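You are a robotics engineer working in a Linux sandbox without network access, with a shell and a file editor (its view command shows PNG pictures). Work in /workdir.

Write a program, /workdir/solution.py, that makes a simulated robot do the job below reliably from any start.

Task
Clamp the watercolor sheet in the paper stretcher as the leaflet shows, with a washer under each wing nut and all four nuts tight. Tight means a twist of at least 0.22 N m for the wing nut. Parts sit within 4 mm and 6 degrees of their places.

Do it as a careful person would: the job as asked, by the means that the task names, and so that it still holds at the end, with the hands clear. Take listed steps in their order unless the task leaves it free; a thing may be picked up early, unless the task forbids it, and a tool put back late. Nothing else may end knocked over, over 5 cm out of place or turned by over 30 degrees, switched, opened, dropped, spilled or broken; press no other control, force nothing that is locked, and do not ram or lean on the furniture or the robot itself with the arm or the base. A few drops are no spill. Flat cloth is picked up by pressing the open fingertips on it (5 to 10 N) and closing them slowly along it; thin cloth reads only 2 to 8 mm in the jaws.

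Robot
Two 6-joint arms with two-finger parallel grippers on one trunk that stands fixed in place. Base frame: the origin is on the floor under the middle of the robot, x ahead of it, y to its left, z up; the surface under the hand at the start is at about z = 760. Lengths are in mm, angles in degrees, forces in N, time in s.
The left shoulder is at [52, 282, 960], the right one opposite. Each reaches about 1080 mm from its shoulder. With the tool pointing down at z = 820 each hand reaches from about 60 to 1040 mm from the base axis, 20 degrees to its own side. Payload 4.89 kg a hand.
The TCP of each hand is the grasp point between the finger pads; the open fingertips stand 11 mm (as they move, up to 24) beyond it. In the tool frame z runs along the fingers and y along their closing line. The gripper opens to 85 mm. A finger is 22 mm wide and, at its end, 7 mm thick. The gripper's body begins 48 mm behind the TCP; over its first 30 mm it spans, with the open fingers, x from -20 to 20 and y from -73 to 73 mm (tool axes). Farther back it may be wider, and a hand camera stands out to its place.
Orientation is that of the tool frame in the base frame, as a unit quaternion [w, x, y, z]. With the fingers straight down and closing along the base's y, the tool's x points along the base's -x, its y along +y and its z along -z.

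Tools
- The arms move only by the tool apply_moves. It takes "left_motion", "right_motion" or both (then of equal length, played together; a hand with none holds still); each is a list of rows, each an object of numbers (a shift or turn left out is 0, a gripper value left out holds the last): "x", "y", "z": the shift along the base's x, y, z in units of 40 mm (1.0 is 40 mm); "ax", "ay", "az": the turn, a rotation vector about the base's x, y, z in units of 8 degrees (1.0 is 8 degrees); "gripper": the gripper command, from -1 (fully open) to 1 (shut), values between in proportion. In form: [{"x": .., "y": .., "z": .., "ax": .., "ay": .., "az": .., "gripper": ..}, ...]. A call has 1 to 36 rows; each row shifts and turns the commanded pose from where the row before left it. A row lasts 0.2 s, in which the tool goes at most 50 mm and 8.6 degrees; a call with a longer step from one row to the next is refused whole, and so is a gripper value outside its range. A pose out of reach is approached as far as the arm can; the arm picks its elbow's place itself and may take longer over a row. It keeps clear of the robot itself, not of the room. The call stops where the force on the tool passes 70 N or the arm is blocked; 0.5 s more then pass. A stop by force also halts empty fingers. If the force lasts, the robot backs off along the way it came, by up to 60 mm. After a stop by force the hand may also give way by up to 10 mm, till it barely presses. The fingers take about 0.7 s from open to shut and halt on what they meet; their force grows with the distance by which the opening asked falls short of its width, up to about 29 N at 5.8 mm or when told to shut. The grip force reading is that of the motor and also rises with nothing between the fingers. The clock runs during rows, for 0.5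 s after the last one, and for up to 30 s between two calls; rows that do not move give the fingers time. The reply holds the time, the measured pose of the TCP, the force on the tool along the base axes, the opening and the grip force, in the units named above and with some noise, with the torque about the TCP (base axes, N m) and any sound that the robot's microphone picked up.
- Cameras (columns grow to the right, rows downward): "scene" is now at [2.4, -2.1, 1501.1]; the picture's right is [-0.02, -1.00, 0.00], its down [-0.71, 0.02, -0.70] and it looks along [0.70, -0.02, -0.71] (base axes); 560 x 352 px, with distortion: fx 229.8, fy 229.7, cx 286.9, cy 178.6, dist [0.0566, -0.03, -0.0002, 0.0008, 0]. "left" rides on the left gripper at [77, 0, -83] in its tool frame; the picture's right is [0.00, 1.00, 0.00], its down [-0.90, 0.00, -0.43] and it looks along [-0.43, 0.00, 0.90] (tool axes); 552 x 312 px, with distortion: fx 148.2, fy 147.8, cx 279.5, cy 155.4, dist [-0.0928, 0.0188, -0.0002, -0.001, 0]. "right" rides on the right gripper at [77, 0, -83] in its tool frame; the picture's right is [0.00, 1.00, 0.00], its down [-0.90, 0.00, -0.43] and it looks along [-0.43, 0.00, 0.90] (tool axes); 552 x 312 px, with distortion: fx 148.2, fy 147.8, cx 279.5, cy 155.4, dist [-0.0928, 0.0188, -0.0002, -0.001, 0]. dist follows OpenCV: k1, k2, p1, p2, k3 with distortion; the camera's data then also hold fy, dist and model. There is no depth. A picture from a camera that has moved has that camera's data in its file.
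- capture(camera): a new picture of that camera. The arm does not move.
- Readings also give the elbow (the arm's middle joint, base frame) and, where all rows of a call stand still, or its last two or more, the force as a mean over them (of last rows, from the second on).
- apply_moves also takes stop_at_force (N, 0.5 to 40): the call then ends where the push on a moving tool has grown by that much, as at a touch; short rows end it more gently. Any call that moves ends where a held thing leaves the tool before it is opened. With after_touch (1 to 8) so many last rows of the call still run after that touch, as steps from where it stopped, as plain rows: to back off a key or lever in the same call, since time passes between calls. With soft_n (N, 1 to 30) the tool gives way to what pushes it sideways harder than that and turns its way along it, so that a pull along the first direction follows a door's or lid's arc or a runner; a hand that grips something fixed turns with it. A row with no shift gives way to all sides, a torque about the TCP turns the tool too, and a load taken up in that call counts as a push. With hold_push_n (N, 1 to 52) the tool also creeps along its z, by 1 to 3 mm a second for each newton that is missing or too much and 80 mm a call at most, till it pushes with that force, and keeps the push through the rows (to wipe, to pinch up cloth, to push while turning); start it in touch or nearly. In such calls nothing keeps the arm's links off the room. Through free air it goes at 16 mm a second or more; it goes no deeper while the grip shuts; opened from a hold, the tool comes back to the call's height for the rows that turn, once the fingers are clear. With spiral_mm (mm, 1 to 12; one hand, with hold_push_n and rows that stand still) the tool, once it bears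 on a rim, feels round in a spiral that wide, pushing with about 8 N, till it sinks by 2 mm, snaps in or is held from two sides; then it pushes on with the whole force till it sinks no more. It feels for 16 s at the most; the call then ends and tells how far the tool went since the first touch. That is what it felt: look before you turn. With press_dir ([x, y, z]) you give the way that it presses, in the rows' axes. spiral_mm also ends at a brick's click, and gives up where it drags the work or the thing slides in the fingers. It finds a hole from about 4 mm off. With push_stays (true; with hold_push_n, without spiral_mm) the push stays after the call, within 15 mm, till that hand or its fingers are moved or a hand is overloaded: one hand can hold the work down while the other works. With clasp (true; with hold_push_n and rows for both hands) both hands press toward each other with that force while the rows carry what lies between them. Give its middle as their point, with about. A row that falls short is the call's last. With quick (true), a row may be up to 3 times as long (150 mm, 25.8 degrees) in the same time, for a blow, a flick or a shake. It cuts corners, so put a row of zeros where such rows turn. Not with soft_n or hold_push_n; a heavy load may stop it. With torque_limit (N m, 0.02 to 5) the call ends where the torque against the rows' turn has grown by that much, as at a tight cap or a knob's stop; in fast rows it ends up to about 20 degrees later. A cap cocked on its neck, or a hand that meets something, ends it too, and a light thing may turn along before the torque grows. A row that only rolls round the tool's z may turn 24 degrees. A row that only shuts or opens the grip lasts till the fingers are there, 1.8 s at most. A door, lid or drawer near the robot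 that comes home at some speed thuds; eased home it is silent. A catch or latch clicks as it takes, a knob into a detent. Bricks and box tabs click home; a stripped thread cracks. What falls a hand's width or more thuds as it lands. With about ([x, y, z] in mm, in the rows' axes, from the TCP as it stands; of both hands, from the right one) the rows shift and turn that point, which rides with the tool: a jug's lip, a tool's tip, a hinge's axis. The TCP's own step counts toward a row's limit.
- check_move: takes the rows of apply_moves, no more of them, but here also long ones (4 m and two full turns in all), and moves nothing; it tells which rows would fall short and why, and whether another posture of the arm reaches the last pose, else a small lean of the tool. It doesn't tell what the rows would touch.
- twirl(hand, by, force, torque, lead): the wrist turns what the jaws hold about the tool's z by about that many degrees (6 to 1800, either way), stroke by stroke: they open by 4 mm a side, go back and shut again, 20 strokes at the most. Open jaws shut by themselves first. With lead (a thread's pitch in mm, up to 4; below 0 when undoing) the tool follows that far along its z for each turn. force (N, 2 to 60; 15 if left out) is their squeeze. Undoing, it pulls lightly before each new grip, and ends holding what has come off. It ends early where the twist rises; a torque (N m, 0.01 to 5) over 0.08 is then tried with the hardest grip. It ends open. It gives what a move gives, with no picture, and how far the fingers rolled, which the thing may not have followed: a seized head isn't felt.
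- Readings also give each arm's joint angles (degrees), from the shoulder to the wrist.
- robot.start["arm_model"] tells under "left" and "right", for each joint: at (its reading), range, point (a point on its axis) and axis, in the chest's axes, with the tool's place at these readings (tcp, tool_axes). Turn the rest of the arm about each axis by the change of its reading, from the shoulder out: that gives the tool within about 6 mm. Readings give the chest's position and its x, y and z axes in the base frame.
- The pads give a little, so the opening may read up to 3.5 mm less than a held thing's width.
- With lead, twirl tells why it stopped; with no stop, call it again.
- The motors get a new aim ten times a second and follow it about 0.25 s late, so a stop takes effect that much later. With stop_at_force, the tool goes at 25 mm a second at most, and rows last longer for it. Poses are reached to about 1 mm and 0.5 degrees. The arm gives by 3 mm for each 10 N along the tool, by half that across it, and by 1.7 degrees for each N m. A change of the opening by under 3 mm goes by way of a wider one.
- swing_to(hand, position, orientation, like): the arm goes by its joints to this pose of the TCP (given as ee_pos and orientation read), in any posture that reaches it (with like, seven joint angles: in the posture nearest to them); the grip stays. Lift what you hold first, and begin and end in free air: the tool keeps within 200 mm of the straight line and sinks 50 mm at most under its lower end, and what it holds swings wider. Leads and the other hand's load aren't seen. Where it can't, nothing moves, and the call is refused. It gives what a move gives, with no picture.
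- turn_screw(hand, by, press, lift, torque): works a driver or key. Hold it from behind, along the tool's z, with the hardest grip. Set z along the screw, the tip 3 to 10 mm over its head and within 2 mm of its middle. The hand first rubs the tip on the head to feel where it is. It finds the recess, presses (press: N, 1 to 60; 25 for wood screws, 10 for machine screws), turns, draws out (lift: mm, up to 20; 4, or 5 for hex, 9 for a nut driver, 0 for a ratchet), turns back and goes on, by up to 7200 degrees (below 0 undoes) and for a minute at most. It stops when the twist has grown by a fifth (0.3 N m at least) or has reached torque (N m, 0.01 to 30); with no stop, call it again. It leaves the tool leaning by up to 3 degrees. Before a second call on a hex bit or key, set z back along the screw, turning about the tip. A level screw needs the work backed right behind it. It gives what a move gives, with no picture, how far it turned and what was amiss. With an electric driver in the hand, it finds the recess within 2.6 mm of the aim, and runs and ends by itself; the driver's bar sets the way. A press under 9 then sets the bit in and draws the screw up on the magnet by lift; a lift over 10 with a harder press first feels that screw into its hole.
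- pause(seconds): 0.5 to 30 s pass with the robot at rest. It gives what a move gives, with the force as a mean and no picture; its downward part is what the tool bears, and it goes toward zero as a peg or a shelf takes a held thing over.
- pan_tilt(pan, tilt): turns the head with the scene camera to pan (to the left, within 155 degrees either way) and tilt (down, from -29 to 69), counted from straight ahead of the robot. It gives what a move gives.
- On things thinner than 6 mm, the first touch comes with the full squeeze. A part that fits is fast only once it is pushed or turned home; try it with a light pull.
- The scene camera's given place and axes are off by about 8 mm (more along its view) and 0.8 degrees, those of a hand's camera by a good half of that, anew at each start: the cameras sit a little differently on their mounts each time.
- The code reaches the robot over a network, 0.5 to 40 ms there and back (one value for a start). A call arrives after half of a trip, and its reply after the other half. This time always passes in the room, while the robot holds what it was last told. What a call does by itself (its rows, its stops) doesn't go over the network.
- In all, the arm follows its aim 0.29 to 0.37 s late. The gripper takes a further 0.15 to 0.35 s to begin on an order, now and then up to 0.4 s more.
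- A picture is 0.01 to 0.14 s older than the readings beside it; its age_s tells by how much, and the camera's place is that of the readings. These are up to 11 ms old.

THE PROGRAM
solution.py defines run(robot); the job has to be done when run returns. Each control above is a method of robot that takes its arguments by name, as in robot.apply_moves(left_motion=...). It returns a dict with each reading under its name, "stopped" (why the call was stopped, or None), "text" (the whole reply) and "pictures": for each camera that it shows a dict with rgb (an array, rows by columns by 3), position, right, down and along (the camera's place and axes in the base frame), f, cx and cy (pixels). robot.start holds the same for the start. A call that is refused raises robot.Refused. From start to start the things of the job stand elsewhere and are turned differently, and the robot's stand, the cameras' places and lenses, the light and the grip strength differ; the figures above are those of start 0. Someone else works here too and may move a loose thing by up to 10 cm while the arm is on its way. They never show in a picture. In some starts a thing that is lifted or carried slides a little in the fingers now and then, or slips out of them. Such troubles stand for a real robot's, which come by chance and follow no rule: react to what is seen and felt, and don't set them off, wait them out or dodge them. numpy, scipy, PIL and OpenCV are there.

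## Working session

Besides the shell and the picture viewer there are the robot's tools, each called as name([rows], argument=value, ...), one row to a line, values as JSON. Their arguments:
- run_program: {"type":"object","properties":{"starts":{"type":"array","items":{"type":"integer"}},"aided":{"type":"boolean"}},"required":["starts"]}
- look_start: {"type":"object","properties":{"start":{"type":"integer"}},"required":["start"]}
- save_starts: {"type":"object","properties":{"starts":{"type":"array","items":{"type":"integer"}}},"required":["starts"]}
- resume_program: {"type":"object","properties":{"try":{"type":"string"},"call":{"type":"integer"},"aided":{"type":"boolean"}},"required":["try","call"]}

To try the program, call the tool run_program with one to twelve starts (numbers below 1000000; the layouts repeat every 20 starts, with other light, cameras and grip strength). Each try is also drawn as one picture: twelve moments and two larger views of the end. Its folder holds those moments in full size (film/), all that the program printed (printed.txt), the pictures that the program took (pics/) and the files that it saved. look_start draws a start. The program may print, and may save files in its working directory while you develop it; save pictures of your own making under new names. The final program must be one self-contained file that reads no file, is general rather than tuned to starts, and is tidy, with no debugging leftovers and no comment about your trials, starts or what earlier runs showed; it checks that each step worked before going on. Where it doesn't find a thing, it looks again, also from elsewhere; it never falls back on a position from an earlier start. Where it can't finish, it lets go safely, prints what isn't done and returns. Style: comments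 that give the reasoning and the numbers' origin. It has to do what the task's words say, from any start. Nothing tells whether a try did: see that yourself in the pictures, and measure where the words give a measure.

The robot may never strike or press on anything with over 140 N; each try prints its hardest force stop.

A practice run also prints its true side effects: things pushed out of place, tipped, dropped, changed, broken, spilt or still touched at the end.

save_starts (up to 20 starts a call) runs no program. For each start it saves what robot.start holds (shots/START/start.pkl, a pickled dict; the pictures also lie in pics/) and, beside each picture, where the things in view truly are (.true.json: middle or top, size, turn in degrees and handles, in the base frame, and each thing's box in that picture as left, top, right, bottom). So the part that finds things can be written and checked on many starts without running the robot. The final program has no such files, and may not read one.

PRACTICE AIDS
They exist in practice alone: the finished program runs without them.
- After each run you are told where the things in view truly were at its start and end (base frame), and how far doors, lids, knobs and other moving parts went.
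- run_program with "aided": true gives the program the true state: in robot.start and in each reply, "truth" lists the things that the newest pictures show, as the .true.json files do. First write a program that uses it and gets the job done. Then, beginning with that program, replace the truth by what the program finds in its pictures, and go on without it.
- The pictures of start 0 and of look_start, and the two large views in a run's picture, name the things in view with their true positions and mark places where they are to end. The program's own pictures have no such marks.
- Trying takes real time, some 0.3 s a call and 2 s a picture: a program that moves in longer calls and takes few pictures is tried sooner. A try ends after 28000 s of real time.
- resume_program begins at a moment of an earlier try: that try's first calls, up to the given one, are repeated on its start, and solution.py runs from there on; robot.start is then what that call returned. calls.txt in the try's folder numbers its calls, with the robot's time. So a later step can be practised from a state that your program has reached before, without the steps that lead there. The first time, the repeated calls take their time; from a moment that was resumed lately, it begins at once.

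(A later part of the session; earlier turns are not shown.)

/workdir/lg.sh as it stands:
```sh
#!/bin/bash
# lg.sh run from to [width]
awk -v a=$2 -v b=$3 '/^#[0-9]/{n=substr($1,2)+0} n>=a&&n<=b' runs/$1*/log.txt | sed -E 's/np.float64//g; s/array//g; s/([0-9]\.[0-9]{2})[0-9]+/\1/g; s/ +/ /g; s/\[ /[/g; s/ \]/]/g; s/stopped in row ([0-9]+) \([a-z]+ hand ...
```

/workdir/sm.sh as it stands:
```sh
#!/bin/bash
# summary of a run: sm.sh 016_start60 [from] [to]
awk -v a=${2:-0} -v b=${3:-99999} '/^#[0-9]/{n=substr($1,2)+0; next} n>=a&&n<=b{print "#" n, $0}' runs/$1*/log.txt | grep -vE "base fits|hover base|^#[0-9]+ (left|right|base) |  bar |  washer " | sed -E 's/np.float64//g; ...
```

run_program(starts=[101,102,103,104,105,106,108,112,113,115,116,117])

```text
start 101: the program ran to its end; ended at 1189 s after 709 calls; force stops 0; side effects: none; picture: runs/019_start101/film.png
truly, at the start (base frame, mm): paper stretcher middle [755.0, 50.0, 784.0], turned -90.0 degrees; watercolor sheet middle [766.0, 354.0, 785.0], turned -93.0 degrees; short lap bar middle [611.0, -127.0, 777.0], turned -88.0 degrees; long lap bar middle [752.0, -219.0, 783.0], turned -93.0 degrees; short lap bar middle [691.0, -176.0, 783.0], turned -93.0 degrees; long lap bar middle [809.0, -222.0, 783.0], turned -93.0 degrees; nylon washer middle [649.0, 450.0, 777.0], turned -93.0 degrees; nylon washer middle [647.0, 390.0, 777.0], turned -93.0 degrees; nylon washer middle [644.0, 330.0, 777.0], turned -93.0 degrees; nylon washer middle [641.0, 270.0, 777.0], turned -93.0 degrees; wing nut middle [629.0, -230.0, 778.0], turned -168.0 degrees; wing nut middle [608.0, -430.0, 770.0], turned 136.0 degrees; wing nut middle [659.0, -414.0, 770.0], turned -33.0 degrees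; wing nut middle [736.0, -368.0, 778.0], turned 97.0 degrees; paper rest board middle [730.0, 356.0, 772.0], turned -93.0 degrees; stretcher bar board middle [722.0, -233.0, 768.0], turned -93.0 degrees
truly, at the end (base frame, mm): paper stretcher middle [742.0, 49.0, 784.0], turned -92.0 degrees; watercolor sheet middle [741.0, 49.0, 781.0], turned -92.0 degrees; short lap bar middle [738.0, -43.0, 788.0], turned -2.0 degrees; long lap bar middle [680.0, 52.0, 788.0], turned -92.0 degrees; short lap bar middle [744.0, 141.0, 788.0], turned 178.0 degrees; long lap bar middle [802.0, 47.0, 788.0], turned -92.0 degrees; nylon washer middle [677.0, -40.0, 798.0], turned -98.0 degrees; nylon washer middle [806.0, 138.0, 798.0], turned -96.0 degrees; nylon washer middle [800.0, -45.0, 798.0], turned -98.0 degrees; nylon washer middle [684.0, 143.0, 797.0], turned -95.0 degrees; wing nut middle [677.0, -41.0, 810.0], turned -87.0 degrees; wing nut middle [806.0, 138.0, 810.0], turned -128.0 degrees; wing nut middle [799.0, -45.0, 810.0], turned 49.0 degrees; wing nut middle [684.0, 143.0, 810.0], turned -118.0 degrees; stretcher bar board middle [722.0, -233.0, 768.0], turned -93.0 degrees; paper rest board middle [730.0, 356.0, 772.0], turned -93.0 degrees
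truly, parts that move: watercolour set lid turns from 0 (shut) to 184 (open) degrees: -0 at the start, -0 to -0 on the way, -0 at the end
#433 SETBACK the fingers lost the wing nut
#707 Done: the sheet is clamped and all four wing nuts are tight.

start 102: the program ran to its end; ended at 1429 s after 872 calls; force stops 0; side effects: none; picture: runs/019_start102/film.png
truly, at the start (base frame, mm): paper stretcher middle [698.0, 114.0, 784.0], turned -91.0 degrees; watercolor sheet middle [714.0, 400.0, 785.0], turned -90.0 degrees; short lap bar middle [565.0, -192.0, 780.0], turned 75.0 degrees; long lap bar middle [708.0, -185.0, 783.0], turned -90.0 degrees; short lap bar middle [645.0, -145.0, 783.0], turned -90.0 degrees; long lap bar middle [780.0, -305.0, 778.0], turned -88.0 degrees; nylon washer middle [593.0, 490.0, 777.0], turned -90.0 degrees; nylon washer middle [593.0, 430.0, 777.0], turned -90.0 degrees; nylon washer middle [593.0, 370.0, 777.0], turned -90.0 degrees; nylon washer middle [593.0, 310.0, 777.0], turned -90.0 degrees; wing nut middle [660.0, -279.0, 778.0], turned -173.0 degrees; wing nut middle [556.0, -385.0, 770.0], turned 23.0 degrees; wing nut middle [594.0, -31.0, 770.0], turned -180.0 degrees; wing nut middle [570.0, -351.0, 770.0], turned 177.0 degrees; paper rest board middle [678.0, 400.0, 772.0], turned -90.0 degrees; stretcher bar board middle [678.0, -200.0, 768.0], turned -90.0 degrees
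truly, at the end (base frame, mm): paper stretcher middle [689.0, 114.0, 784.0], turned -93.0 degrees; watercolor sheet middle [690.0, 114.0, 781.0], turned -93.0 degrees; short lap bar middle [694.0, 206.0, 788.0], turned -3.0 degrees; long lap bar middle [627.0, 117.0, 788.0], turned -93.0 degrees; short lap bar middle [684.0, 22.0, 788.0], turned 177.0 degrees; long lap bar middle [750.0, 111.0, 788.0], turned -93.0 degrees; nylon washer middle [623.0, 25.0, 798.0], turned -93.0 degrees; nylon washer middle [755.0, 202.0, 798.0], turned -91.0 degrees; nylon washer middle [746.0, 19.0, 798.0], turned -110.0 degrees; nylon washer middle [633.0, 209.0, 798.0], turned -92.0 degrees; wing nut middle [745.0, 18.0, 810.0], turned -124.0 degrees; wing nut middle [633.0, 209.0, 810.0], turned 67.0 degrees; wing nut middle [623.0, 25.0, 810.0], turned -91.0 degrees; wing nut middle [755.0, 202.0, 810.0], turned -123.0 degrees; stretcher bar board middle [678.0, -200.0, 768.0], turned -90.0 degrees; paper rest board middle [678.0, 400.0, 772.0], turned -90.0 degrees
truly, parts that move: watercolour set lid turns from 0 (shut) to 184 (open) degrees: -0 at the start, -0 to -0 on the way, -0 at the end
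#187 SETBACK the long bar does not go down its stud
#870 Done: the sheet is clamped and all four wing nuts are tight.

start 103: the program ran to its end; ended at 1160 s after 665 calls; force stops 0; side effects: none; picture: runs/019_start103/film.png
truly, at the start (base frame, mm): paper stretcher middle [688.0, 48.0, 784.0], turned -91.0 degrees; watercolor sheet middle [722.0, 331.0, 785.0], turned -91.0 degrees; short lap bar middle [604.0, -172.0, 783.0], turned -104.0 degrees; long lap bar middle [708.0, -235.0, 783.0], turned -90.0 degrees; short lap bar middle [688.0, -424.0, 767.0], turned -177.0 degrees; long lap bar middle [765.0, -235.0, 783.0], turned -90.0 degrees; nylon washer middle [603.0, 424.0, 777.0], turned -91.0 degrees; nylon washer middle [602.0, 364.0, 777.0], turned -91.0 degrees; nylon washer middle [600.0, 304.0, 777.0], turned -91.0 degrees; nylon washer middle [598.0, 244.0, 777.0], turned -91.0 degrees; wing nut middle [740.0, -386.0, 778.0], turned -9.0 degrees; wing nut middle [531.0, -217.0, 770.0], turned -71.0 degrees; wing nut middle [553.0, -448.0, 770.0], turned 16.0 degrees; wing nut middle [601.0, -339.0, 778.0], turned 45.0 degrees; stretcher bar board middle [678.0, -250.0, 768.0], turned -90.0 degrees; paper rest board middle [685.0, 332.0, 772.0], turned -91.0 degrees
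truly, at the end (base frame, mm): paper stretcher middle [684.0, 45.0, 784.0], turned -90.0 degrees; watercolor sheet middle [684.0, 46.0, 781.0], turned -90.0 degrees; short lap bar middle [685.0, 136.0, 788.0], turned 180.0 degrees; long lap bar middle [745.0, 43.0, 788.0], turned -91.0 degrees; short lap bar middle [683.0, -48.0, 788.0], turned 180.0 degrees; long lap bar middle [623.0, 45.0, 788.0], turned -90.0 degrees; nylon washer middle [622.0, -47.0, 798.0], turned -96.0 degrees; nylon washer middle [746.0, 136.0, 798.0], turned -86.0 degrees; nylon washer middle [745.0, -47.0, 798.0], turned -98.0 degrees; nylon washer middle [623.0, 137.0, 798.0], turned -95.0 degrees; wing nut middle [623.0, 137.0, 810.0], turned 67.0 degrees; wing nut middle [622.0, -47.0, 810.0], turned 82.0 degrees; wing nut middle [745.0, 136.0, 810.0], turned 91.0 degrees; wing nut middle [744.0, -48.0, 810.0], turned 49.0 degrees; stretcher bar board middle [678.0, -250.0, 768.0], turned -90.0 degrees; paper rest board middle [685.0, 332.0, 772.0], turned -91.0 degrees
truly, parts that move: watercolour set lid turns from 0 (shut) to 184 (open) degrees: -0 at the start, -0 to -0 on the way, -0 at the end
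#540 SETBACK the right hand was stopped: stopped in row 25 (right hand): the held thing left the tool; the commande
#663 Done: the sheet is clamped and all four wing nuts are tight.

start 104: the program ran to its end; ended at 1457 s after 923 calls; force stops 0; side effects: none; picture: runs/019_start104/film.png
truly, at the start (base frame, mm): paper stretcher middle [638.0, 49.0, 784.0], turned -91.0 degrees; watercolor sheet middle [666.0, 332.0, 785.0], turned -87.0 degrees; short lap bar middle [500.0, -283.0, 773.0], turned -83.0 degrees; long lap bar middle [658.0, -235.0, 783.0], turned -90.0 degrees; short lap bar middle [595.0, -195.0, 783.0], turned -90.0 degrees; long lap bar middle [731.0, -330.0, 780.0], turned -78.0 degrees; nylon washer middle [541.0, 416.0, 777.0], turned -87.0 degrees; nylon washer middle [544.0, 356.0, 777.0], turned -87.0 degrees; nylon washer middle [547.0, 296.0, 777.0], turned -87.0 degrees; nylon washer middle [550.0, 236.0, 777.0], turned -87.0 degrees; wing nut middle [579.0, -363.0, 778.0], turned 140.0 degrees; wing nut middle [485.0, -170.0, 770.0], turned -93.0 degrees; wing nut middle [626.0, -453.0, 770.0], turned -83.0 degrees; wing nut middle [530.0, -400.0, 770.0], turned 171.0 degrees; paper rest board middle [630.0, 330.0, 772.0], turned -87.0 degrees; stretcher bar board middle [628.0, -250.0, 768.0], turned -90.0 degrees
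truly, at the end (base frame, mm): paper stretcher middle [637.0, 49.0, 784.0], turned -92.0 degrees; watercolor sheet middle [636.0, 50.0, 781.0], turned -92.0 degrees; short lap bar middle [634.0, -43.0, 788.0], turned -2.0 degrees; long lap bar middle [698.0, 47.0, 788.0], turned -92.0 degrees; short lap bar middle [640.0, 141.0, 788.0], turned 178.0 degrees; long lap bar middle [576.0, 50.0, 788.0], turned -92.0 degrees; nylon washer middle [573.0, -41.0, 798.0], turned -65.0 degrees; nylon washer middle [701.0, 139.0, 798.0], turned -92.0 degrees; nylon washer middle [694.0, -45.0, 798.0], turned -90.0 degrees; nylon washer middle [579.0, 144.0, 798.0], turned -95.0 degrees; wing nut middle [573.0, -41.0, 810.0], turned -97.0 degrees; wing nut middle [695.0, -45.0, 810.0], turned -129.0 degrees; wing nut middle [579.0, 143.0, 810.0], turned 66.0 degrees; wing nut middle [701.0, 139.0, 810.0], turned -86.0 degrees; stretcher bar board middle [628.0, -250.0, 768.0], turned -90.0 degrees; paper rest board middle [630.0, 330.0, 772.0], turned -87.0 degrees
truly, parts that move: watercolour set lid turns from 0 (shut) to 184 (open) degrees: -0 at the start, -0 to -0 on the way, -0 at the end
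#127 SETBACK the short bar does not go down its stud
#623 SETBACK the right hand was stopped: stopped in row 12 (right hand): the held thing left the tool; the commande
#715 SETBACK the fingers lost the wing nut
#921 Done: the sheet is clamped and all four wing nuts are tight.

start 105: the program ran to its end; ended at 1223 s after 705 calls; force stops 0; side effects: none; picture: runs/019_start105/film.png
truly, at the start (base frame, mm): paper stretcher middle [699.0, 87.0, 784.0], turned -91.0 degrees; watercolor sheet middle [715.0, 394.0, 785.0], turned -92.0 degrees; short lap bar middle [549.0, -112.0, 772.0], turned -93.0 degrees; long lap bar middle [708.0, -185.0, 783.0], turned -90.0 degrees; short lap bar middle [652.0, -241.0, 781.0], turned -75.0 degrees; long lap bar middle [765.0, -185.0, 783.0], turned -90.0 degrees; nylon washer middle [596.0, 488.0, 777.0], turned -92.0 degrees; nylon washer middle [594.0, 428.0, 777.0], turned -92.0 degrees; nylon washer middle [593.0, 368.0, 777.0], turned -92.0 degrees; nylon washer middle [591.0, 308.0, 777.0], turned -92.0 degrees; wing nut middle [692.0, -391.0, 770.0], turned 149.0 degrees; wing nut middle [572.0, 49.0, 770.0], turned -64.0 degrees; wing nut middle [578.0, -387.0, 770.0], turned 9.0 degrees; wing nut middle [742.0, -336.0, 778.0], turned 32.0 degrees; paper rest board middle [679.0, 395.0, 772.0], turned -92.0 degrees; stretcher bar board middle [678.0, -200.0, 768.0], turned -90.0 degrees
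truly, at the end (base frame, mm): paper stretcher middle [699.0, 87.0, 784.0], turned -92.0 degrees; watercolor sheet middle [699.0, 87.0, 781.0], turned -92.0 degrees; short lap bar middle [695.0, -6.0, 788.0], turned 178.0 degrees; long lap bar middle [638.0, 89.0, 788.0], turned -92.0 degrees; short lap bar middle [702.0, 178.0, 788.0], turned -2.0 degrees; long lap bar middle [760.0, 84.0, 788.0], turned -93.0 degrees; nylon washer middle [634.0, -3.0, 798.0], turned -96.0 degrees; nylon washer middle [764.0, 176.0, 798.0], turned -95.0 degrees; nylon washer middle [757.0, -7.0, 798.0], turned -89.0 degrees; nylon washer middle [642.0, 181.0, 798.0], turned -98.0 degrees; wing nut middle [634.0, -3.0, 810.0], turned -93.0 degrees; wing nut middle [756.0, -8.0, 810.0], turned 61.0 degrees; wing nut middle [764.0, 176.0, 810.0], turned 54.0 degrees; wing nut middle [642.0, 181.0, 810.0], turned 69.0 degrees; stretcher bar board middle [678.0, -200.0, 768.0], turned -90.0 degrees; paper rest board middle [678.0, 397.0, 772.0], turned -92.0 degrees
truly, parts that move: watercolour set lid turns from 0 (shut) to 184 (open) degrees: -0 at the start, -0 to -0 on the way, -0 at the end
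#412 SETBACK the fingers lost the wing nut
#703 Done: the sheet is clamped and all four wing nuts are tight.

start 106: the program ran to its end; ended at 1336 s after 825 calls; force stops 0; side effects: none; picture: runs/019_start106/film.png
truly, at the start (base frame, mm): paper stretcher middle [687.0, 59.0, 784.0], turned -78.0 degrees; watercolor sheet middle [764.0, 350.0, 785.0], turned -90.0 degrees; short lap bar middle [638.0, -195.0, 783.0], turned -90.0 degrees; long lap bar middle [758.0, -235.0, 783.0], turned -90.0 degrees; short lap bar middle [695.0, -195.0, 783.0], turned -90.0 degrees; long lap bar middle [815.0, -235.0, 783.0], turned -90.0 degrees; nylon washer middle [643.0, 440.0, 777.0], turned -90.0 degrees; nylon washer middle [643.0, 380.0, 777.0], turned -90.0 degrees; nylon washer middle [643.0, 320.0, 777.0], turned -90.0 degrees; nylon washer middle [643.0, 260.0, 777.0], turned -90.0 degrees; wing nut middle [592.0, -179.0, 770.0], turned -155.0 degrees; wing nut middle [608.0, -412.0, 770.0], turned -5.0 degrees; wing nut middle [626.0, -457.0, 770.0], turned 149.0 degrees; wing nut middle [724.0, -490.0, 770.0], turned -40.0 degrees; stretcher bar board middle [728.0, -250.0, 768.0], turned -90.0 degrees; paper rest board middle [728.0, 350.0, 772.0], turned -90.0 degrees
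truly, at the end (base frame, mm): paper stretcher middle [691.0, 57.0, 784.0], turned -82.0 degrees; watercolor sheet middle [691.0, 57.0, 781.0], turned -82.0 degrees; short lap bar middle [703.0, -35.0, 788.0], turned 8.0 degrees; long lap bar middle [630.0, 48.0, 788.0], turned -82.0 degrees; short lap bar middle [678.0, 148.0, 788.0], turned -172.0 degrees; long lap bar middle [752.0, 66.0, 788.0], turned -82.0 degrees; nylon washer middle [643.0, -43.0, 798.0], turned -96.0 degrees; nylon washer middle [739.0, 156.0, 798.0], turned -94.0 degrees; nylon washer middle [763.0, -26.0, 798.0], turned -95.0 degrees; nylon washer middle [618.0, 139.0, 798.0], turned -94.0 degrees; wing nut middle [739.0, 156.0, 810.0], turned -89.0 degrees; wing nut middle [618.0, 139.0, 810.0], turned 66.0 degrees; wing nut middle [764.0, -26.0, 810.0], turned -128.0 degrees; wing nut middle [643.0, -43.0, 810.0], turned 78.0 degrees; stretcher bar board middle [728.0, -250.0, 768.0], turned -90.0 degrees; empty half pan middle [945.0, -435.0, 767.0], turned -108.0 degrees
truly, parts that move: watercolour set lid turns from 0 (shut) to 184 (open) degrees: -0 at the start, -0 to -0 on the way, -0 at the end
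#163 SETBACK the stretcher was not found
#293 SETBACK the wing nut has been moved
#363 SETBACK the fingers lost the wing nut
#823 Done: the sheet is clamped and all four wing nuts are tight.

start 108: the program ran to its end; ended at 1243 s after 769 calls; force stops 0; side effects: none; picture: runs/019_start108/film.png
truly, at the start (base frame, mm): paper stretcher middle [675.0, -33.0, 784.0], turned -86.0 degrees; watercolor sheet middle [714.0, 250.0, 785.0], turned -90.0 degrees; short lap bar middle [627.0, -312.0, 783.0], turned 53.0 degrees; long lap bar middle [708.0, -335.0, 783.0], turned -90.0 degrees; short lap bar middle [605.0, -558.0, 767.0], turned -53.0 degrees; long lap bar middle [765.0, -335.0, 783.0], turned -90.0 degrees; nylon washer middle [593.0, 340.0, 777.0], turned -90.0 degrees; nylon washer middle [593.0, 280.0, 777.0], turned -90.0 degrees; nylon washer middle [593.0, 220.0, 777.0], turned -90.0 degrees; nylon washer middle [593.0, 160.0, 777.0], turned -90.0 degrees; wing nut middle [769.0, -463.0, 778.0], turned -6.0 degrees; wing nut middle [691.0, -488.0, 778.0], turned -106.0 degrees; wing nut middle [603.0, -441.0, 778.0], turned -96.0 degrees; wing nut middle [668.0, -192.0, 770.0], turned 15.0 degrees; paper rest board middle [678.0, 250.0, 772.0], turned -90.0 degrees; stretcher bar board middle [678.0, -350.0, 768.0], turned -90.0 degrees
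truly, at the end (base frame, mm): paper stretcher middle [674.0, -44.0, 784.0], turned -94.0 degrees; watercolor sheet middle [674.0, -43.0, 781.0], turned -94.0 degrees; short lap bar middle [669.0, -136.0, 788.0], turned -3.0 degrees; long lap bar middle [736.0, -47.0, 788.0], turned -93.0 degrees; short lap bar middle [680.0, 48.0, 788.0], turned -4.0 degrees; long lap bar middle [614.0, -40.0, 788.0], turned -94.0 degrees; nylon washer middle [740.0, 44.0, 798.0], turned -156.0 degrees; nylon washer middle [608.0, -132.0, 798.0], turned -94.0 degrees; nylon washer middle [620.0, 52.0, 798.0], turned -98.0 degrees; nylon washer middle [730.0, -139.0, 798.0], turned -97.0 degrees; wing nut middle [729.0, -140.0, 810.0], turned 47.0 degrees; wing nut middle [619.0, 52.0, 810.0], turned -126.0 degrees; wing nut middle [608.0, -132.0, 810.0], turned -106.0 degrees; wing nut middle [741.0, 44.0, 810.0], turned 82.0 degrees; stretcher bar board middle [678.0, -350.0, 768.0], turned -90.0 degrees; paper rest board middle [678.0, 250.0, 772.0], turned -90.0 degrees
truly, parts that move: watercolour set lid turns from 0 (shut) to 184 (open) degrees: -0 at the start, -0 to -0 on the way, -0 at the end
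#289 SETBACK the fingers did not get hold of the washer
#388 SETBACK the fingers lost the wing nut
#428 SETBACK the fingers lost the wing nut
#767 Done: the sheet is clamped and all four wing nuts are tight.

start 112: the program ran to its end; ended at 1137 s after 666 calls; force stops 0; side effects: none; picture: runs/019_start112/film.png
truly, at the start (base frame, mm): paper stretcher middle [755.0, 50.0, 784.0], turned -90.0 degrees; watercolor sheet middle [764.0, 350.0, 785.0], turned -90.0 degrees; short lap bar middle [638.0, -195.0, 783.0], turned -90.0 degrees; long lap bar middle [758.0, -235.0, 783.0], turned -90.0 degrees; short lap bar middle [695.0, -195.0, 783.0], turned -90.0 degrees; long lap bar middle [815.0, -235.0, 783.0], turned -90.0 degrees; nylon washer middle [643.0, 440.0, 777.0], turned -90.0 degrees; nylon washer middle [643.0, 380.0, 777.0], turned -90.0 degrees; nylon washer middle [643.0, 320.0, 777.0], turned -90.0 degrees; nylon washer middle [643.0, 260.0, 777.0], turned -90.0 degrees; wing nut middle [685.0, -308.0, 778.0], turned 108.0 degrees; wing nut middle [587.0, -205.0, 770.0], turned -48.0 degrees; wing nut middle [589.0, -52.0, 770.0], turned 76.0 degrees; wing nut middle [672.0, -386.0, 778.0], turned -89.0 degrees; stretcher bar board middle [728.0, -250.0, 768.0], turned -90.0 degrees; paper rest board middle [728.0, 350.0, 772.0], turned -90.0 degrees
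truly, at the end (base frame, mm): paper stretcher middle [756.0, 51.0, 784.0], turned -90.0 degrees; watercolor sheet middle [757.0, 52.0, 781.0], turned -90.0 degrees; short lap bar middle [755.0, 143.0, 788.0], turned 0.0 degrees; long lap bar middle [695.0, 49.0, 788.0], turned -90.0 degrees; short lap bar middle [758.0, -41.0, 788.0], turned 1.0 degrees; long lap bar middle [818.0, 51.0, 788.0], turned -89.0 degrees; nylon washer middle [696.0, -42.0, 798.0], turned -91.0 degrees; nylon washer middle [817.0, 143.0, 798.0], turned -87.0 degrees; nylon washer middle [818.0, -41.0, 798.0], turned -88.0 degrees; nylon washer middle [695.0, 142.0, 798.0], turned -90.0 degrees; wing nut middle [817.0, 143.0, 810.0], turned -126.0 degrees; wing nut middle [696.0, -42.0, 810.0], turned 81.0 degrees; wing nut middle [695.0, 142.0, 810.0], turned 62.0 degrees; wing nut middle [818.0, -41.0, 810.0], turned 49.0 degrees; stretcher bar board middle [728.0, -250.0, 768.0], turned -90.0 degrees; paper rest board middle [728.0, 351.0, 772.0], turned -90.0 degrees
truly, parts that move: watercolour set lid turns from 0 (shut) to 184 (open) degrees: -0 at the start, -0 to -0 on the way, -0 at the end
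#664 Done: the sheet is clamped and all four wing nuts are tight.

start 113: the program ran to its end; ended at 1201 s after 720 calls; force stops 0; side effects: none; picture: runs/019_start113/film.png
truly, at the start (base frame, mm): paper stretcher middle [745.0, 13.0, 784.0], turned -86.0 degrees; watercolor sheet middle [767.0, 300.0, 785.0], turned -92.0 degrees; short lap bar middle [598.0, -40.0, 767.0], turned -92.0 degrees; long lap bar middle [758.0, -285.0, 783.0], turned -90.0 degrees; short lap bar middle [669.0, -214.0, 783.0], turned -49.0 degrees; long lap bar middle [815.0, -285.0, 783.0], turned -90.0 degrees; nylon washer middle [649.0, 394.0, 777.0], turned -92.0 degrees; nylon washer middle [647.0, 334.0, 777.0], turned -92.0 degrees; nylon washer middle [645.0, 274.0, 777.0], turned -92.0 degrees; nylon washer middle [643.0, 214.0, 777.0], turned -92.0 degrees; wing nut middle [615.0, -334.0, 778.0], turned 167.0 degrees; wing nut middle [637.0, -504.0, 770.0], turned -140.0 degrees; wing nut middle [745.0, -485.0, 770.0], turned 101.0 degrees; wing nut middle [631.0, -452.0, 772.0], turned 130.0 degrees; stretcher bar board middle [728.0, -300.0, 768.0], turned -90.0 degrees; paper rest board middle [731.0, 301.0, 772.0], turned -92.0 degrees
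truly, at the end (base frame, mm): paper stretcher middle [739.0, 9.0, 784.0], turned -86.0 degrees; watercolor sheet middle [738.0, 9.0, 781.0], turned -86.0 degrees; short lap bar middle [745.0, -82.0, 788.0], turned -176.0 degrees; long lap bar middle [678.0, 5.0, 788.0], turned -86.0 degrees; short lap bar middle [732.0, 102.0, 788.0], turned 4.0 degrees; long lap bar middle [799.0, 14.0, 788.0], turned -86.0 degrees; nylon washer middle [794.0, 105.0, 798.0], turned -92.0 degrees; nylon washer middle [806.0, -78.0, 798.0], turned -93.0 degrees; nylon washer middle [673.0, 97.0, 798.0], turned -93.0 degrees; nylon washer middle [685.0, -87.0, 798.0], turned -97.0 degrees; wing nut middle [685.0, -87.0, 810.0], turned -99.0 degrees; wing nut middle [794.0, 105.0, 810.0], turned -127.0 degrees; wing nut middle [672.0, 97.0, 810.0], turned -118.0 degrees; wing nut middle [807.0, -78.0, 810.0], turned -130.0 degrees; stretcher bar board middle [728.0, -300.0, 768.0], turned -90.0 degrees; paper rest board middle [731.0, 301.0, 772.0], turned -92.0 degrees
truly, parts that move: watercolour set lid turns from 0 (shut) to 184 (open) degrees: -0 at the start, -0 to -0 on the way, -0 at the end
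#718 Done: the sheet is clamped and all four wing nuts are tight.

start 115: the program ran to its end; ended at 1070 s after 580 calls; force stops 0; side effects: none; picture: runs/019_start115/film.png
truly, at the start (base frame, mm): paper stretcher middle [560.0, 41.0, 784.0], turned 176.0 degrees; watercolor sheet middle [614.0, 300.0, 785.0], turned -90.0 degrees; short lap bar middle [488.0, -245.0, 783.0], turned -90.0 degrees; long lap bar middle [608.0, -285.0, 783.0], turned -90.0 degrees; short lap bar middle [545.0, -245.0, 783.0], turned -90.0 degrees; long lap bar middle [676.0, -267.0, 783.0], turned 79.0 degrees; nylon washer middle [493.0, 390.0, 777.0], turned -90.0 degrees; nylon washer middle [493.0, 330.0, 777.0], turned -90.0 degrees; nylon washer middle [493.0, 270.0, 777.0], turned -90.0 degrees; nylon washer middle [493.0, 210.0, 777.0], turned -90.0 degrees; wing nut middle [623.0, -422.0, 778.0], turned 162.0 degrees; wing nut middle [450.0, -252.0, 770.0], turned 101.0 degrees; wing nut middle [483.0, -484.0, 770.0], turned 15.0 degrees; wing nut middle [475.0, -531.0, 770.0], turned 3.0 degrees; stretcher bar board middle [578.0, -300.0, 768.0], turned -90.0 degrees; paper rest board middle [578.0, 300.0, 772.0], turned -90.0 degrees
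truly, at the end (base frame, mm): paper stretcher middle [563.0, 42.0, 784.0], turned 174.0 degrees; watercolor sheet middle [562.0, 44.0, 781.0], turned 175.0 degrees; short lap bar middle [655.0, 34.0, 788.0], turned -96.0 degrees; long lap bar middle [570.0, 104.0, 788.0], turned 174.0 degrees; short lap bar middle [472.0, 52.0, 788.0], turned -96.0 degrees; long lap bar middle [557.0, -19.0, 788.0], turned -6.0 degrees; nylon washer middle [478.0, 112.0, 798.0], turned -91.0 degrees; nylon washer middle [648.0, -28.0, 798.0], turned -93.0 degrees; nylon washer middle [465.0, -9.0, 798.0], turned -93.0 degrees; nylon washer middle [660.0, 94.0, 798.0], turned -131.0 degrees; wing nut middle [661.0, 94.0, 810.0], turned -128.0 degrees; wing nut middle [477.0, 112.0, 810.0], turned -78.0 degrees; wing nut middle [649.0, -28.0, 810.0], turned 86.0 degrees; wing nut middle [466.0, -10.0, 810.0], turned 70.0 degrees; stretcher bar board middle [578.0, -300.0, 768.0], turned -90.0 degrees; paper rest board middle [578.0, 301.0, 772.0], turned -90.0 degrees
truly, parts that move: watercolour set lid turns from 0 (shut) to 184 (open) degrees: -0 at the start, -0 to -0 on the way, -0 at the end
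#578 Done: the sheet is clamped and all four wing nuts are tight.

start 116: the program ran to its end; ended at 1337 s after 812 calls; force stops 0; side effects: none; picture: runs/019_start116/film.png
truly, at the start (base frame, mm): paper stretcher middle [688.0, 12.0, 784.0], turned -87.0 degrees; watercolor sheet middle [714.0, 300.0, 785.0], turned -90.0 degrees; short lap bar middle [551.0, -218.0, 772.0], turned 90.0 degrees; long lap bar middle [708.0, -285.0, 783.0], turned -90.0 degrees; short lap bar middle [640.0, -308.0, 783.0], turned 98.0 degrees; long lap bar middle [765.0, -285.0, 783.0], turned -90.0 degrees; nylon washer middle [593.0, 390.0, 777.0], turned -90.0 degrees; nylon washer middle [593.0, 330.0, 777.0], turned -90.0 degrees; nylon washer middle [593.0, 270.0, 777.0], turned -90.0 degrees; nylon washer middle [593.0, 210.0, 777.0], turned -90.0 degrees; wing nut middle [540.0, -382.0, 767.0], turned -80.0 degrees; wing nut middle [567.0, -428.0, 778.0], turned 16.0 degrees; wing nut middle [647.0, -496.0, 770.0], turned -167.0 degrees; stretcher bar board middle [678.0, -300.0, 768.0], turned -90.0 degrees; paper rest board middle [678.0, 300.0, 772.0], turned -90.0 degrees
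truly, at the end (base frame, mm): paper stretcher middle [678.0, 13.0, 784.0], turned -89.0 degrees; watercolor sheet middle [679.0, 12.0, 781.0], turned -89.0 degrees; short lap bar middle [680.0, -79.0, 788.0], turned -179.0 degrees; long lap bar middle [617.0, 12.0, 788.0], turned -89.0 degrees; short lap bar middle [677.0, 106.0, 788.0], turned -179.0 degrees; long lap bar middle [740.0, 14.0, 788.0], turned -89.0 degrees; nylon washer middle [620.0, -80.0, 798.0], turned -89.0 degrees; nylon washer middle [738.0, 106.0, 798.0], turned -94.0 degrees; nylon washer middle [741.0, -78.0, 798.0], turned -93.0 degrees; nylon washer middle [616.0, 104.0, 798.0], turned -92.0 degrees; wing nut middle [737.0, 106.0, 810.0], turned 96.0 degrees; wing nut middle [741.0, -78.0, 810.0], turned 53.0 degrees; wing nut middle [615.0, 104.0, 810.0], turned 73.0 degrees; wing nut middle [619.0, -80.0, 810.0], turned -95.0 degrees; stretcher bar board middle [683.0, -301.0, 768.0], turned -90.0 degrees; paper rest board middle [678.0, 300.0, 772.0], turned -90.0 degrees
truly, parts that move: watercolour set lid turns from 0 (shut) to 184 (open) degrees: -0 at the start, -0 to -0 on the way, -0 at the end
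#111 SETBACK the fingers did not get hold of the short bar
#279 SETBACK the washer is not in its place
#516 SETBACK the fingers did not get hold of the wing nut
#544 SETBACK the fingers did not get hold of the wing nut
#570 SETBACK the fingers did not get hold of the wing nut
#810 Done: the sheet is clamped and all four wing nuts are tight.

start 117: the program ran to its end; ended at 1447 s after 899 calls; force stops 0; side effects: none; picture: runs/019_start117/film.png
truly, at the start (base frame, mm): paper stretcher middle [698.0, 51.0, 784.0], turned -89.0 degrees; watercolor sheet middle [714.0, 350.0, 785.0], turned -90.0 degrees; short lap bar middle [549.0, -160.0, 772.0], turned -92.0 degrees; long lap bar middle [708.0, -235.0, 783.0], turned -90.0 degrees; short lap bar middle [645.0, -195.0, 783.0], turned -90.0 degrees; long lap bar middle [765.0, -235.0, 783.0], turned -90.0 degrees; nylon washer middle [593.0, 440.0, 777.0], turned -90.0 degrees; nylon washer middle [593.0, 380.0, 777.0], turned -90.0 degrees; nylon washer middle [593.0, 320.0, 777.0], turned -90.0 degrees; nylon washer middle [593.0, 260.0, 777.0], turned -90.0 degrees; wing nut middle [654.0, -464.0, 770.0], turned -93.0 degrees; wing nut middle [708.0, -461.0, 770.0], turned -26.0 degrees; wing nut middle [688.0, -370.0, 778.0], turned -20.0 degrees; wing nut middle [532.0, -296.0, 767.0], turned -85.0 degrees; paper rest board middle [678.0, 350.0, 772.0], turned -90.0 degrees; stretcher bar board middle [678.0, -250.0, 768.0], turned -90.0 degrees
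truly, at the end (base frame, mm): paper stretcher middle [692.0, 48.0, 784.0], turned -92.0 degrees; watercolor sheet middle [692.0, 48.0, 781.0], turned -92.0 degrees; short lap bar middle [689.0, -44.0, 788.0], turned 178.0 degrees; long lap bar middle [753.0, 46.0, 788.0], turned -92.0 degrees; short lap bar middle [694.0, 141.0, 788.0], turned -1.0 degrees; long lap bar middle [630.0, 49.0, 788.0], turned -92.0 degrees; nylon washer middle [629.0, -43.0, 798.0], turned -89.0 degrees; nylon washer middle [755.0, 139.0, 798.0], turned -99.0 degrees; nylon washer middle [751.0, -45.0, 798.0], turned -91.0 degrees; nylon washer middle [633.0, 142.0, 798.0], turned -92.0 degrees; wing nut middle [750.0, -45.0, 810.0], turned 55.0 degrees; wing nut middle [755.0, 139.0, 810.0], turned 94.0 degrees; wing nut middle [633.0, 142.0, 810.0], turned 69.0 degrees; wing nut middle [628.0, -42.0, 810.0], turned -92.0 degrees; stretcher bar board middle [678.0, -250.0, 768.0], turned -90.0 degrees; paper rest board middle [678.0, 350.0, 772.0], turned -90.0 degrees
truly, parts that move: watercolour set lid turns from 0 (shut) to 184 (open) degrees: -0 at the start, -0 to -0 on the way, -0 at the end
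#111 SETBACK the fingers did not get hold of the short bar
#126 SETBACK the fingers do not get down beside the short bar
#438 SETBACK the right hand was stopped: stopped in row 10 (right hand): the held thing left the tool; the commande
#570 SETBACK the right hand was stopped: stopped in row 8 (right hand): the held thing left the tool; the commanded
#635 SETBACK the fingers lost the wing nut
#696 SETBACK the right hand was stopped: stopped in row 3 (right hand): the force on the tool changed by as much as
#733 SETBACK the right hand was stopped: stopped in row 3 (right hand): the force on the tool changed by as much as
#897 Done: the sheet is clamped and all four wing nuts are tight.
```

```bash
cd /workdir; cp solution.py sol_019.py; for s in 101 102 103 104 105 106 108 112 113 115 116 117; do echo -n "$s: "; grep -E "^TWIST|^== the check" runs/019_start$s/log.txt | sed -E 's/ +/ /g; s/\[ /[/g; s/ \]/]/g' | awk '/==/{if(!c)printf " || ";c=1;next} {s=$0; sub(/\].*/,"",s); sub(/.*\[/,"",s); n=split(s,a," "); printf "%s%d:%s,%s  ", ($2=="free"?"F":""), n-1, a[n-1], a[n]} END{print ""}'; done; for s in 101 102 103 104 105 106 108 112 113 115 116 117; do echo -n "$s: "; grep -E "^SEATED|^== a|^SPIRAL|^== a wing" runs/019_start$s/log.txt | awk '/wing/{exit} /==/{printf " | %s ", substr($3,1,1);next} /SPIRAL/{printf "sp%.0f ",$2;next} {printf "%.1f ",$2} END{print ""}'; done
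```

```text
101: 9:0.39,0.39  F6:0.04,0.02  9:0.2,0.42  6:0.35,0.36  7:0.37,0.4   || 2:0.34,0.35  1:0.,0.42  2:0.35,0.43  2:0.38,0.44  
102: 11:0.39,0.42  9:0.35,0.42  7:0.37,0.37  9:0.37,0.43   || 1:0.,0.7  1:0.,0.59  2:0.41,0.4  1:0.,0.46  
103: 10:0.39,0.37  10:0.34,0.42  8:0.35,0.38  8:0.36,0.43   || 1:0.,0.64  1:0.,0.61  2:0.36,0.49  2:0.37,0.45  
104: 10:0.39,0.38  9:0.34,0.41  F6:0.04,0.02  7:0.35,0.32  6:0.34,0.41   || 1:0.,0.68  1:0.,0.61  2:0.37,0.45  2:0.41,0.44  
105: 8:0.38,0.33  F6:0.,0.05  7:0.32,0.34  7:0.32,0.46  6:0.34,0.32   || 1:0.,0.54  1:0.,0.6  1:0.,0.42  2:0.38,0.44  
106: F6:0.04,0.02  9:0.35,0.38  8:0.37,0.36  6:0.38,0.43  6:0.34,0.35   || 1:0.,0.67  1:0.,0.64  2:0.37,0.42  2:0.41,0.48  
108: F6:0.03,-0.01  F6:0.,0.05  6:0.32,0.35  11:0.4,0.44  8:0.33,0.32  10:0.37,0.47   || 1:0.,0.54  1:0.,0.65  2:0.41,0.45  1:0.,0.45  
112: 11:0.35,0.41  10:0.37,0.38  5:0.35,0.34  5:0.35,0.35   || 1:0.,0.49  1:0.,0.45  2:0.36,0.42  4:0.38,0.46  
113: 11:0.4,0.36  8:0.34,0.32  6:0.33,0.35  6:0.35,0.4   || 1:0.,0.49  1:0.,0.43  2:0.36,0.37  2:0.37,0.43  
115: 8:0.38,0.4  7:0.33,0.32  6:0.34,0.35  8:0.34,0.41   || 1:0.,0.51  1:0.,0.47  2:0.37,0.41  1:0.,0.45  
116: 8:0.37,0.38  8:0.35,0.37  7:0.33,0.33  7:0.36,0.33   || 1:0.,0.56  2:0.4,0.45  2:0.33,0.38  2:0.36,0.4  
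117: 9:0.36,0.38  9:0.33,0.38  F6:0.04,0.04  8:0.34,0.38  6:0.32,0.43   || 1:0.,0.53  2:0.4,0.48  2:0.4,0.4  2:0.36,0.39  
101:  | s -1.2  | s 14.4 13.7 10.6 0.4  | l 7.2 -0.3  | l 2.7 0.9  | w 1.0  | w 1.1  | w sp10 1.9  | w 0.1 
102:  | s 1.7  | s -1.1  | l 12.7 13.7 12.8 7.8 sp13 6.3 6.5 5.8 7.2 15.7 15.7 15.6 16.0 sp20 -0.3  | l 6.7 8.9 8.8 7.0 sp15 4.0 3.9 3.4 4.6  | w 2.1 2.3 2.2  | w 8.5 8.7 7.9 1.9  | w sp4 8.5 8.5 1.5  | w 1.2 
103:  | s 0.7  | s 0.7  | l 4.6 1.7  | l 13.6 14.3 12.1 11.0 7.5 7.1 7.0 7.3 2.4 2.8 2.4 2.6  | w 1.8  | w sp11 1.6  | w 1.0  | w 1.3 
104:  | s 6.9 6.5 5.9 5.5 6.3 6.1 5.5 4.2 sp20 6.8 5.9 7.9 3.0 -0.5  | s 20.0 19.4 20.3 17.5 12.4 0.3  | l sp19 0.4  | l 14.4 9.8 4.1 4.0 sp20 0.0  | w sp11 1.2  | w sp12 0.9  | w 2.7 2.7 2.5  | w 2.9 2.8 2.6 
105:  | s 9.7 0.5  | s -0.8  | l sp17 2.1 1.4  | l 5.9 6.2 1.7  | w 4.4 1.8  | w 1.3  | w 0.9  | w 2.2 2.2 2.1 
106:  | s 0.9  | s 2.1 1.8  | l 1.3  | l -0.5  | w 1.1  | w 0.9  | w 1.0  | w sp11 1.0 
108:  | s 1.1  | s 0.8  | l 11.0 5.5 1.0  | l 1.1  | w 0.8  | w 0.9  | w sp11 1.4  | w 0.8 
112:  | s 2.2 1.8  | s 5.7 3.2 0.5  | l -0.5  | l 7.7 7.9 9.7 0.3  | w 1.2  | w 1.4  | w 0.9  | w 0.6 
113:  | s 0.7  | s 13.2 0.5  | l 9.5 9.5 -0.4  | l 9.4 4.4 1.4  | w sp11 1.5  | w 2.6 2.8 2.9  | w 0.6  | w 1.9 
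115:  | s -0.0  | s -0.2  | l sp19 0.5  | l 6.4 6.0 0.9  | w 1.2  | w 1.2  | w 1.1  | w 1.9 
116:  | s -0.4  | s 15.6 -0.6  | l 9.2 4.2 2.5 0.7  | l 2.9 1.6  | w 1.8  | w 2.3 2.2 2.4  | w 0.5  | w 2.2 2.3 2.2 
117:  | s -0.2  | s 4.3 1.7  | l 0.6  | l sp14 5.0 5.8 3.6 1.9  | w 1.4  | w 0.9  | w 1.3  | w 1.5 
```

```bash
cd /workdir; f(){ ./lg.sh 019_start$1 $2 $3 200 | grep -vE "^SEATED|look|base fits" | sed -E 's/\{.*\}//; s/^#([0-9]+) t[0-9]+ . /\1 /' | cut -c1-125; echo; }; ./sm.sh 019_start104 40 175 60 | grep -E "SEATED|DEPTH|==" | awk '{printf "%s | ", $0} END{print ""}'; f 104 66 84; ./sm.sh 019_start102 100 270 60 | grep -E "SEATED|DEPTH|==" | awk '{printf "%s | ", $0} END{print ""}'
```

```text
#51 == a short bar | #70 DEPTH short bar 4.9 off [-0.54 0.57] | #72 SEATED 6.9 [-0.2 -0.9 -0.3] | #74 SEATED 6.5 [0.4 -1.2 -0.5] | #76 SEATED 5.9 [-1. -0.5 -1.] | #78 SEATED 5.5 [-0.8 -0.1 0.3] | #90 DEPTH short bar 6.1 off [0.08 -0.01] | #92 SEATED 6.3 [-0.2 0.3 0.1] | #94 SEATED 6.1 [0.5 -0.4 -0.7] | #96 SEATED 5.5 [-1. 0.2 -0.3] | #98 SEATED 4.2 [0.2 -0.8 -0.6] | #114 DEPTH short bar -2.42 off [0.5 -0.91] | #117 SEATED 6.82 [0.2 -1.6 -0.5] | #119 SEATED 5.92 [0.4 0. -0.5] | #121 SEATED 7.92 [-0.9 -0.8 -0.3] | #123 SEATED 3.02 [1.4 0.6 -1.2] | #160 DEPTH short bar 5.93 off [0.08 -0.17] | #162 SEATED -0.53 [-0.1 -0.4 -0.5] | #166 == a short bar | 
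66 n13 [641.6 138.7 864.2] yaw -1.3 lean 0.0 F [-0.5 0. 0.] T [-0.02 0. -0.02] w 25.9 
 held 0.75 [0.18 -0.33 0.47] [0. -3.09 -0.08]
 hover base 0.83 [0.41 -0.31] 0.15
68 n1 [641.2 140.7 845.] yaw -1.7 lean 3.0 F [-0.1 -0.3 -1.4] T [-0.01 0.02 0.] w 25.9  
69 n3 [640.7 140.6 838.9] yaw -1.7 lean 2.9 F [0.2 -0.1 0.3] T [-0.01 -0.02 0.03] w 25.9  
70 n8 [642.1 140.3 831.] yaw -1.7 lean 3.0 F [-0.5 0. 0.6] T [0.01 0. 0.02] w 25.9  
DEPTH short bar 4.9 off [-0.54 0.57]
71 n3 [641.7 141.5 831.6] yaw -1.5 lean 2.9 F [-0.3 -2. -0.4] T [-0.05 -0.03 0.09] w 25.9 
72 n8 [641.7 141.7 816.6] yaw -1.4 lean 3.0 F [-0.2 -0.9 -0.3] T [-0.03 -0.05 0.04] w 25.9  STOP8 touch
73 n2 [640.5 141.6 817.3] yaw -1.5 lean 3.0 F [0.5 -2.5 -0.7] T [-0.08 -0.01 0.16] w 25.9 
74 n3 [640.5 141.6 816.2] yaw -1.7 lean 2.9 F [0.4 -1.2 -0.5] T [-0.04 -0.08 0.09] w 25.9  STOP3 touch
75 n3 [642.6 143.2 817.6] yaw -1.8 lean 3.1 F [-0.8 -1.5 -0.3] T [-0.06 0.03 0.04] w 25.9 
76 n3 [642.6 143.2 815.6] yaw -1.8 lean 3.0 F [-1. -0.5 -1.] T [-0.01 0.02 0.04] w 25.9  STOP3 touch
77 n3 [640.2 143.2 818.] yaw -1.7 lean 3.0 F [2.2 0. -1.1] T [-0.01 -0.01 0.03] w 25.9 
78 n4 [640.3 143.2 815.2] yaw -1.7 lean 3.0 F [-0.8 -0.1 0.3] T [0.03 -0.07 0.03] w 25.9  STOP4 touch
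79 n2 [639.4 143.1 819.9] yaw -1.8 lean 2.9 F [1.6 -0.4 -1.2] T [0.02 -0.01 -0.03] w 25.9 
80 n6 [639.3 143.1 820.] yaw -1.8 lean 2.9 F [1.2 0.1 -0.5] T [0. -0.06 -0.02] w 25.9 
81 n7 [639.7 143.3 832.1] yaw -1.7 lean 3.0 F [-0.5 -1.1 -0.1] T [-0.06 -0.05 0.04] w 25.9 
82 n6 [639.7 143.3 832.1] yaw -1.7 lean 3.0 F [0. -0.7 0.2] T [-0.03 0.01 0.01] w 25.9 
83 n1 [638.4 144. 869.3] yaw -1.8 lean 3.0 F [0.8 0.5 -0.4] T [0. 0. 0.02] w 25.9 
84 n3 [673.5 47. 936.] yaw -1.3 lean 0.2 F [0.1 -0.9 -0.4] T [0.02 0.01 -0.02] w 25.9 

#101 DEPTH short bar 6.45 off [0.26 -0.41] | #103 SEATED -1.15 [0.4 0.3 0.] | #107 == a long bar | #128 DEPTH long bar 6.56 off [-0.27 0.21] | #130 SEATED 12.74 [1.7 1.1 -0.6] | #132 SEATED 13.74 [-0.2 -0.3 -0.5] | #134 SEATED 12.84 [0.4 0.6 -0.3] | #136 SEATED 7.84 [-0.1 0.1 1.1] | #150 DEPTH long bar -2.62 off [-0.45 0.57] | #153 SEATED 6.32 [0.2 0.2 1.6] | #155 SEATED 6.52 [0.3 -0.6 0.9] | #157 SEATED 5.82 [0.9 -0.2 -0.9] | #159 SEATED 7.22 [-0.2 -0.8 0.3] | #175 DEPTH long bar 3.73 off [-0.46 -0.02] | #177 SEATED 15.67 [-0.3 -0.7 0.3] | #179 SEATED 15.67 [-0.5 -0.6 1.2] | #181 SEATED 15.57 [0.4 0.8 0.7] | #183 SEATED 15.97 [0.1 -0.8 2.4] | #222 DEPTH long bar 2.72 off [0.43 0.95] | #225 SEATED -0.32 [2.4 0. 0.1] | #229 == a long bar | 
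```

```bash
cd /workdir; f(){ ./lg.sh 019_start$1 $2 $3 260 | grep -vE "^SEATED|look|base fits" | sed -E 's/\{.*\}//; s/^#([0-9]+) t[0-9]+ . /\1 /; s/T \[[^ ]* [^ ]* /T /' | cut -c1-150; echo; }; f 101 414 434; f 105 394 412;
```

```text
414 n1 [811.4 -45.9 836.3] yaw -22.5 lean 0.3 F [-0.5 -0.1 0.3] T -0.02] w 52.8 
415 n4 [812.1 -45.5 836.6] yaw 47.6 lean 0.3 F [0.5 0. -0.7] T -0.02] w 52.8 
416 n1 [812.4 -45.3 838.2] yaw 47.5 lean 0.4 F [-0.7 -0.3 2.8] T -0.01] w 3.6 
417 n13 [811.4 -46.6 838.] yaw -132.6 lean 0.4 F [-1.1 -2.6 4.1] T 0.] w 3.6  
418 n10 [811.9 -45.3 836.] yaw 47.5 lean 0.2 F [1. -0.1 -0.5] T -0.02] w 52.7 
419 n1 [812.2 -45.5 837.9] yaw 47.4 lean 0.2 F [0.1 -0.9 3.2] T 0.] w 3.4 
420 n13 [812. -46. 837.4] yaw -132.6 lean 0.2 F [-1.7 -2.6 2.7] T 0.01] w 3.7  
421 n10 [812.2 -45.3 834.9] yaw 47.5 lean 0.4 F [0. -0.3 -0.6] T 0.01] w 52.2 
422 n1 [812.6 -44.9 837.1] yaw 47.3 lean 0.2 F [-0.5 0.1 3.8] T -0.01] w 3.3 
423 n12 [812.6 -45.5 836.7] yaw -132.6 lean 0.1 F [-2.7 -0.9 3.3] T 0.05] w 3.9  
424 n10 [812.5 -45.5 833.7] yaw 47.2 lean 0.1 F [-0.2 0.9 -0.2] T 0.02] w 52.3 
425 n1 [812.6 -45.4 833.7] yaw 47.2 lean 0.3 F [0.4 0.4 -0.5] T -0.02] w 13.7 
426 n1 [812.6 -45.5 833.7] yaw 47.2 lean 0.3 F [0.5 0.3 0.4] T -0.01] w 52.7 
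427 n4 [812.7 -45.3 834.7] yaw -22.8 lean 0.3 F [-0.5 0.2 0.5] T 0.01] w 52.7 
428 n1 [812.9 -45.2 834.7] yaw -22.7 lean 0.2 F [0. -0.5 2.3] T 0.03] w 32.8 
429 n1 [812.8 -45.3 834.4] yaw -22.7 lean 0.2 F [0.2 -0.3 0.] T 0.03] w 52.7 
430 n4 [813. -45.5 833.6] yaw 47.3 lean 0.3 F [0.2 0.1 -0.4] T 0.01] w 52.7 
431 n1 [812.9 -45.3 833.8] yaw 47.3 lean 0.3 F [-1.4 0.2 0.3] T 0.01] w 13.7 
432 n1 [812.9 -45.4 833.8] yaw 47.3 lean 0.3 F [-0.3 0.9 -0.3] T 0.02] w 52.6 
433 n4 [812.7 -45.3 834.9] yaw -23.0 lean 0.3 F [0.7 -0.2 0.6] T 0.02] w 52.6 
SETBACK the fingers lost the wing nut
434 n4 [813.7 -46.2 859.6] yaw -22.8 lean 0.2 F [0.3 -0.8 0.1] T 0.03] w 52.6 

394 n8 [757.9 -6.9 842.] yaw 121.2 lean 0.4 F [0.2 0.2 0.8] T 0.02] w 3.2  STOP6 touch
DEPTH wing nut 0.2 off [-0.03 -0.28]
395 n3 [754.5 -5.4 840.5] yaw 121.2 lean 0.6 F [-1.9 -1.4 0.6] T -0.02] w 3.2  stopped in row 3 (right hand): it sank and bears again, or is held from
SPIRAL 1.7 [-3.44 1.39]
396 n12 [754.4 -6.8 839.8] yaw -128.6 lean 0.9 F [-2.9 -5.6 5.7] T -0.01] w 3.5  
 fore 2.4 [-2.9 -5.6 5.7]
397 n2 [754.6 -5.9 839.8] yaw -128.6 lean 1.0 F [2. -2.8 -3.2] T 0.] w 3.0 
398 n6 [754.6 -5.8 839.8] yaw -128.6 lean 1.0 F [0.7 -2.9 -3.1] T 0.02] w 3.0 
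399 n3 [754.9 -5.6 839.8] yaw -128.6 lean 1.0 F [0.7 -3.3 1.2] T 0.02] w 3.0  STOP3 touch
400 n10 [755.1 -4.7 839.5] yaw 51.3 lean 0.3 F [0.2 0. 0.5] T -0.01] w 52.5 
401 n1 [755.2 -4.9 839.4] yaw 51.3 lean 0.3 F [1. -1.1 0.5] T 0.08] w 3.6 
402 n12 [755.2 -5. 838.9] yaw -128.8 lean 0.2 F [0.3 -0.4 5.7] T 0.05] w 3.6  
403 n10 [754.4 -4.3 836.4] yaw 51.4 lean 0.3 F [0.3 -1.6 -0.6] T 0.02] w 52.6 
404 n1 [754.8 -4.7 836.9] yaw 51.4 lean 0.3 F [1.8 -2.2 -0.2] T -0.01] w 13.8 
405 n1 [754.5 -4.4 836.9] yaw 51.4 lean 0.3 F [0.9 0.6 -0.1] T 0.04] w 51.8 
406 n4 [754.5 -4.4 836.9] yaw -18.9 lean 0.2 F [0.7 -0.4 -0.2] T 0.] w 51.8 
407 n1 [754.4 -4.4 838.5] yaw -18.8 lean 0.2 F [-2.3 2.6 9.3] T 0.03] w 8.4 
408 n1 [754.4 -4.1 836.9] yaw -18.9 lean 0.2 F [-0.9 -0.7 1.] T -0.01] w 52.4 
409 n4 [755.3 -4.9 836.5] yaw 51.3 lean 0.1 F [-0.4 -0.3 -0.5] T 0.04] w 52.4 
410 n1 [755. -4.7 836.6] yaw 51.3 lean 0.3 F [-1.2 1.1 1.6] T -0.04] w 32.4 
411 n1 [755. -4.7 836.6] yaw 51.3 lean 0.1 F [0. 0.1 0.3] T 0.] w 52.9 
412 n4 [754.5 -4.8 837.] yaw -18.6 lean 0.2 F [-0.4 -0.1 -0.6] T -0.03] w 52.9 
SETBACK the fingers lost the wing nut
```

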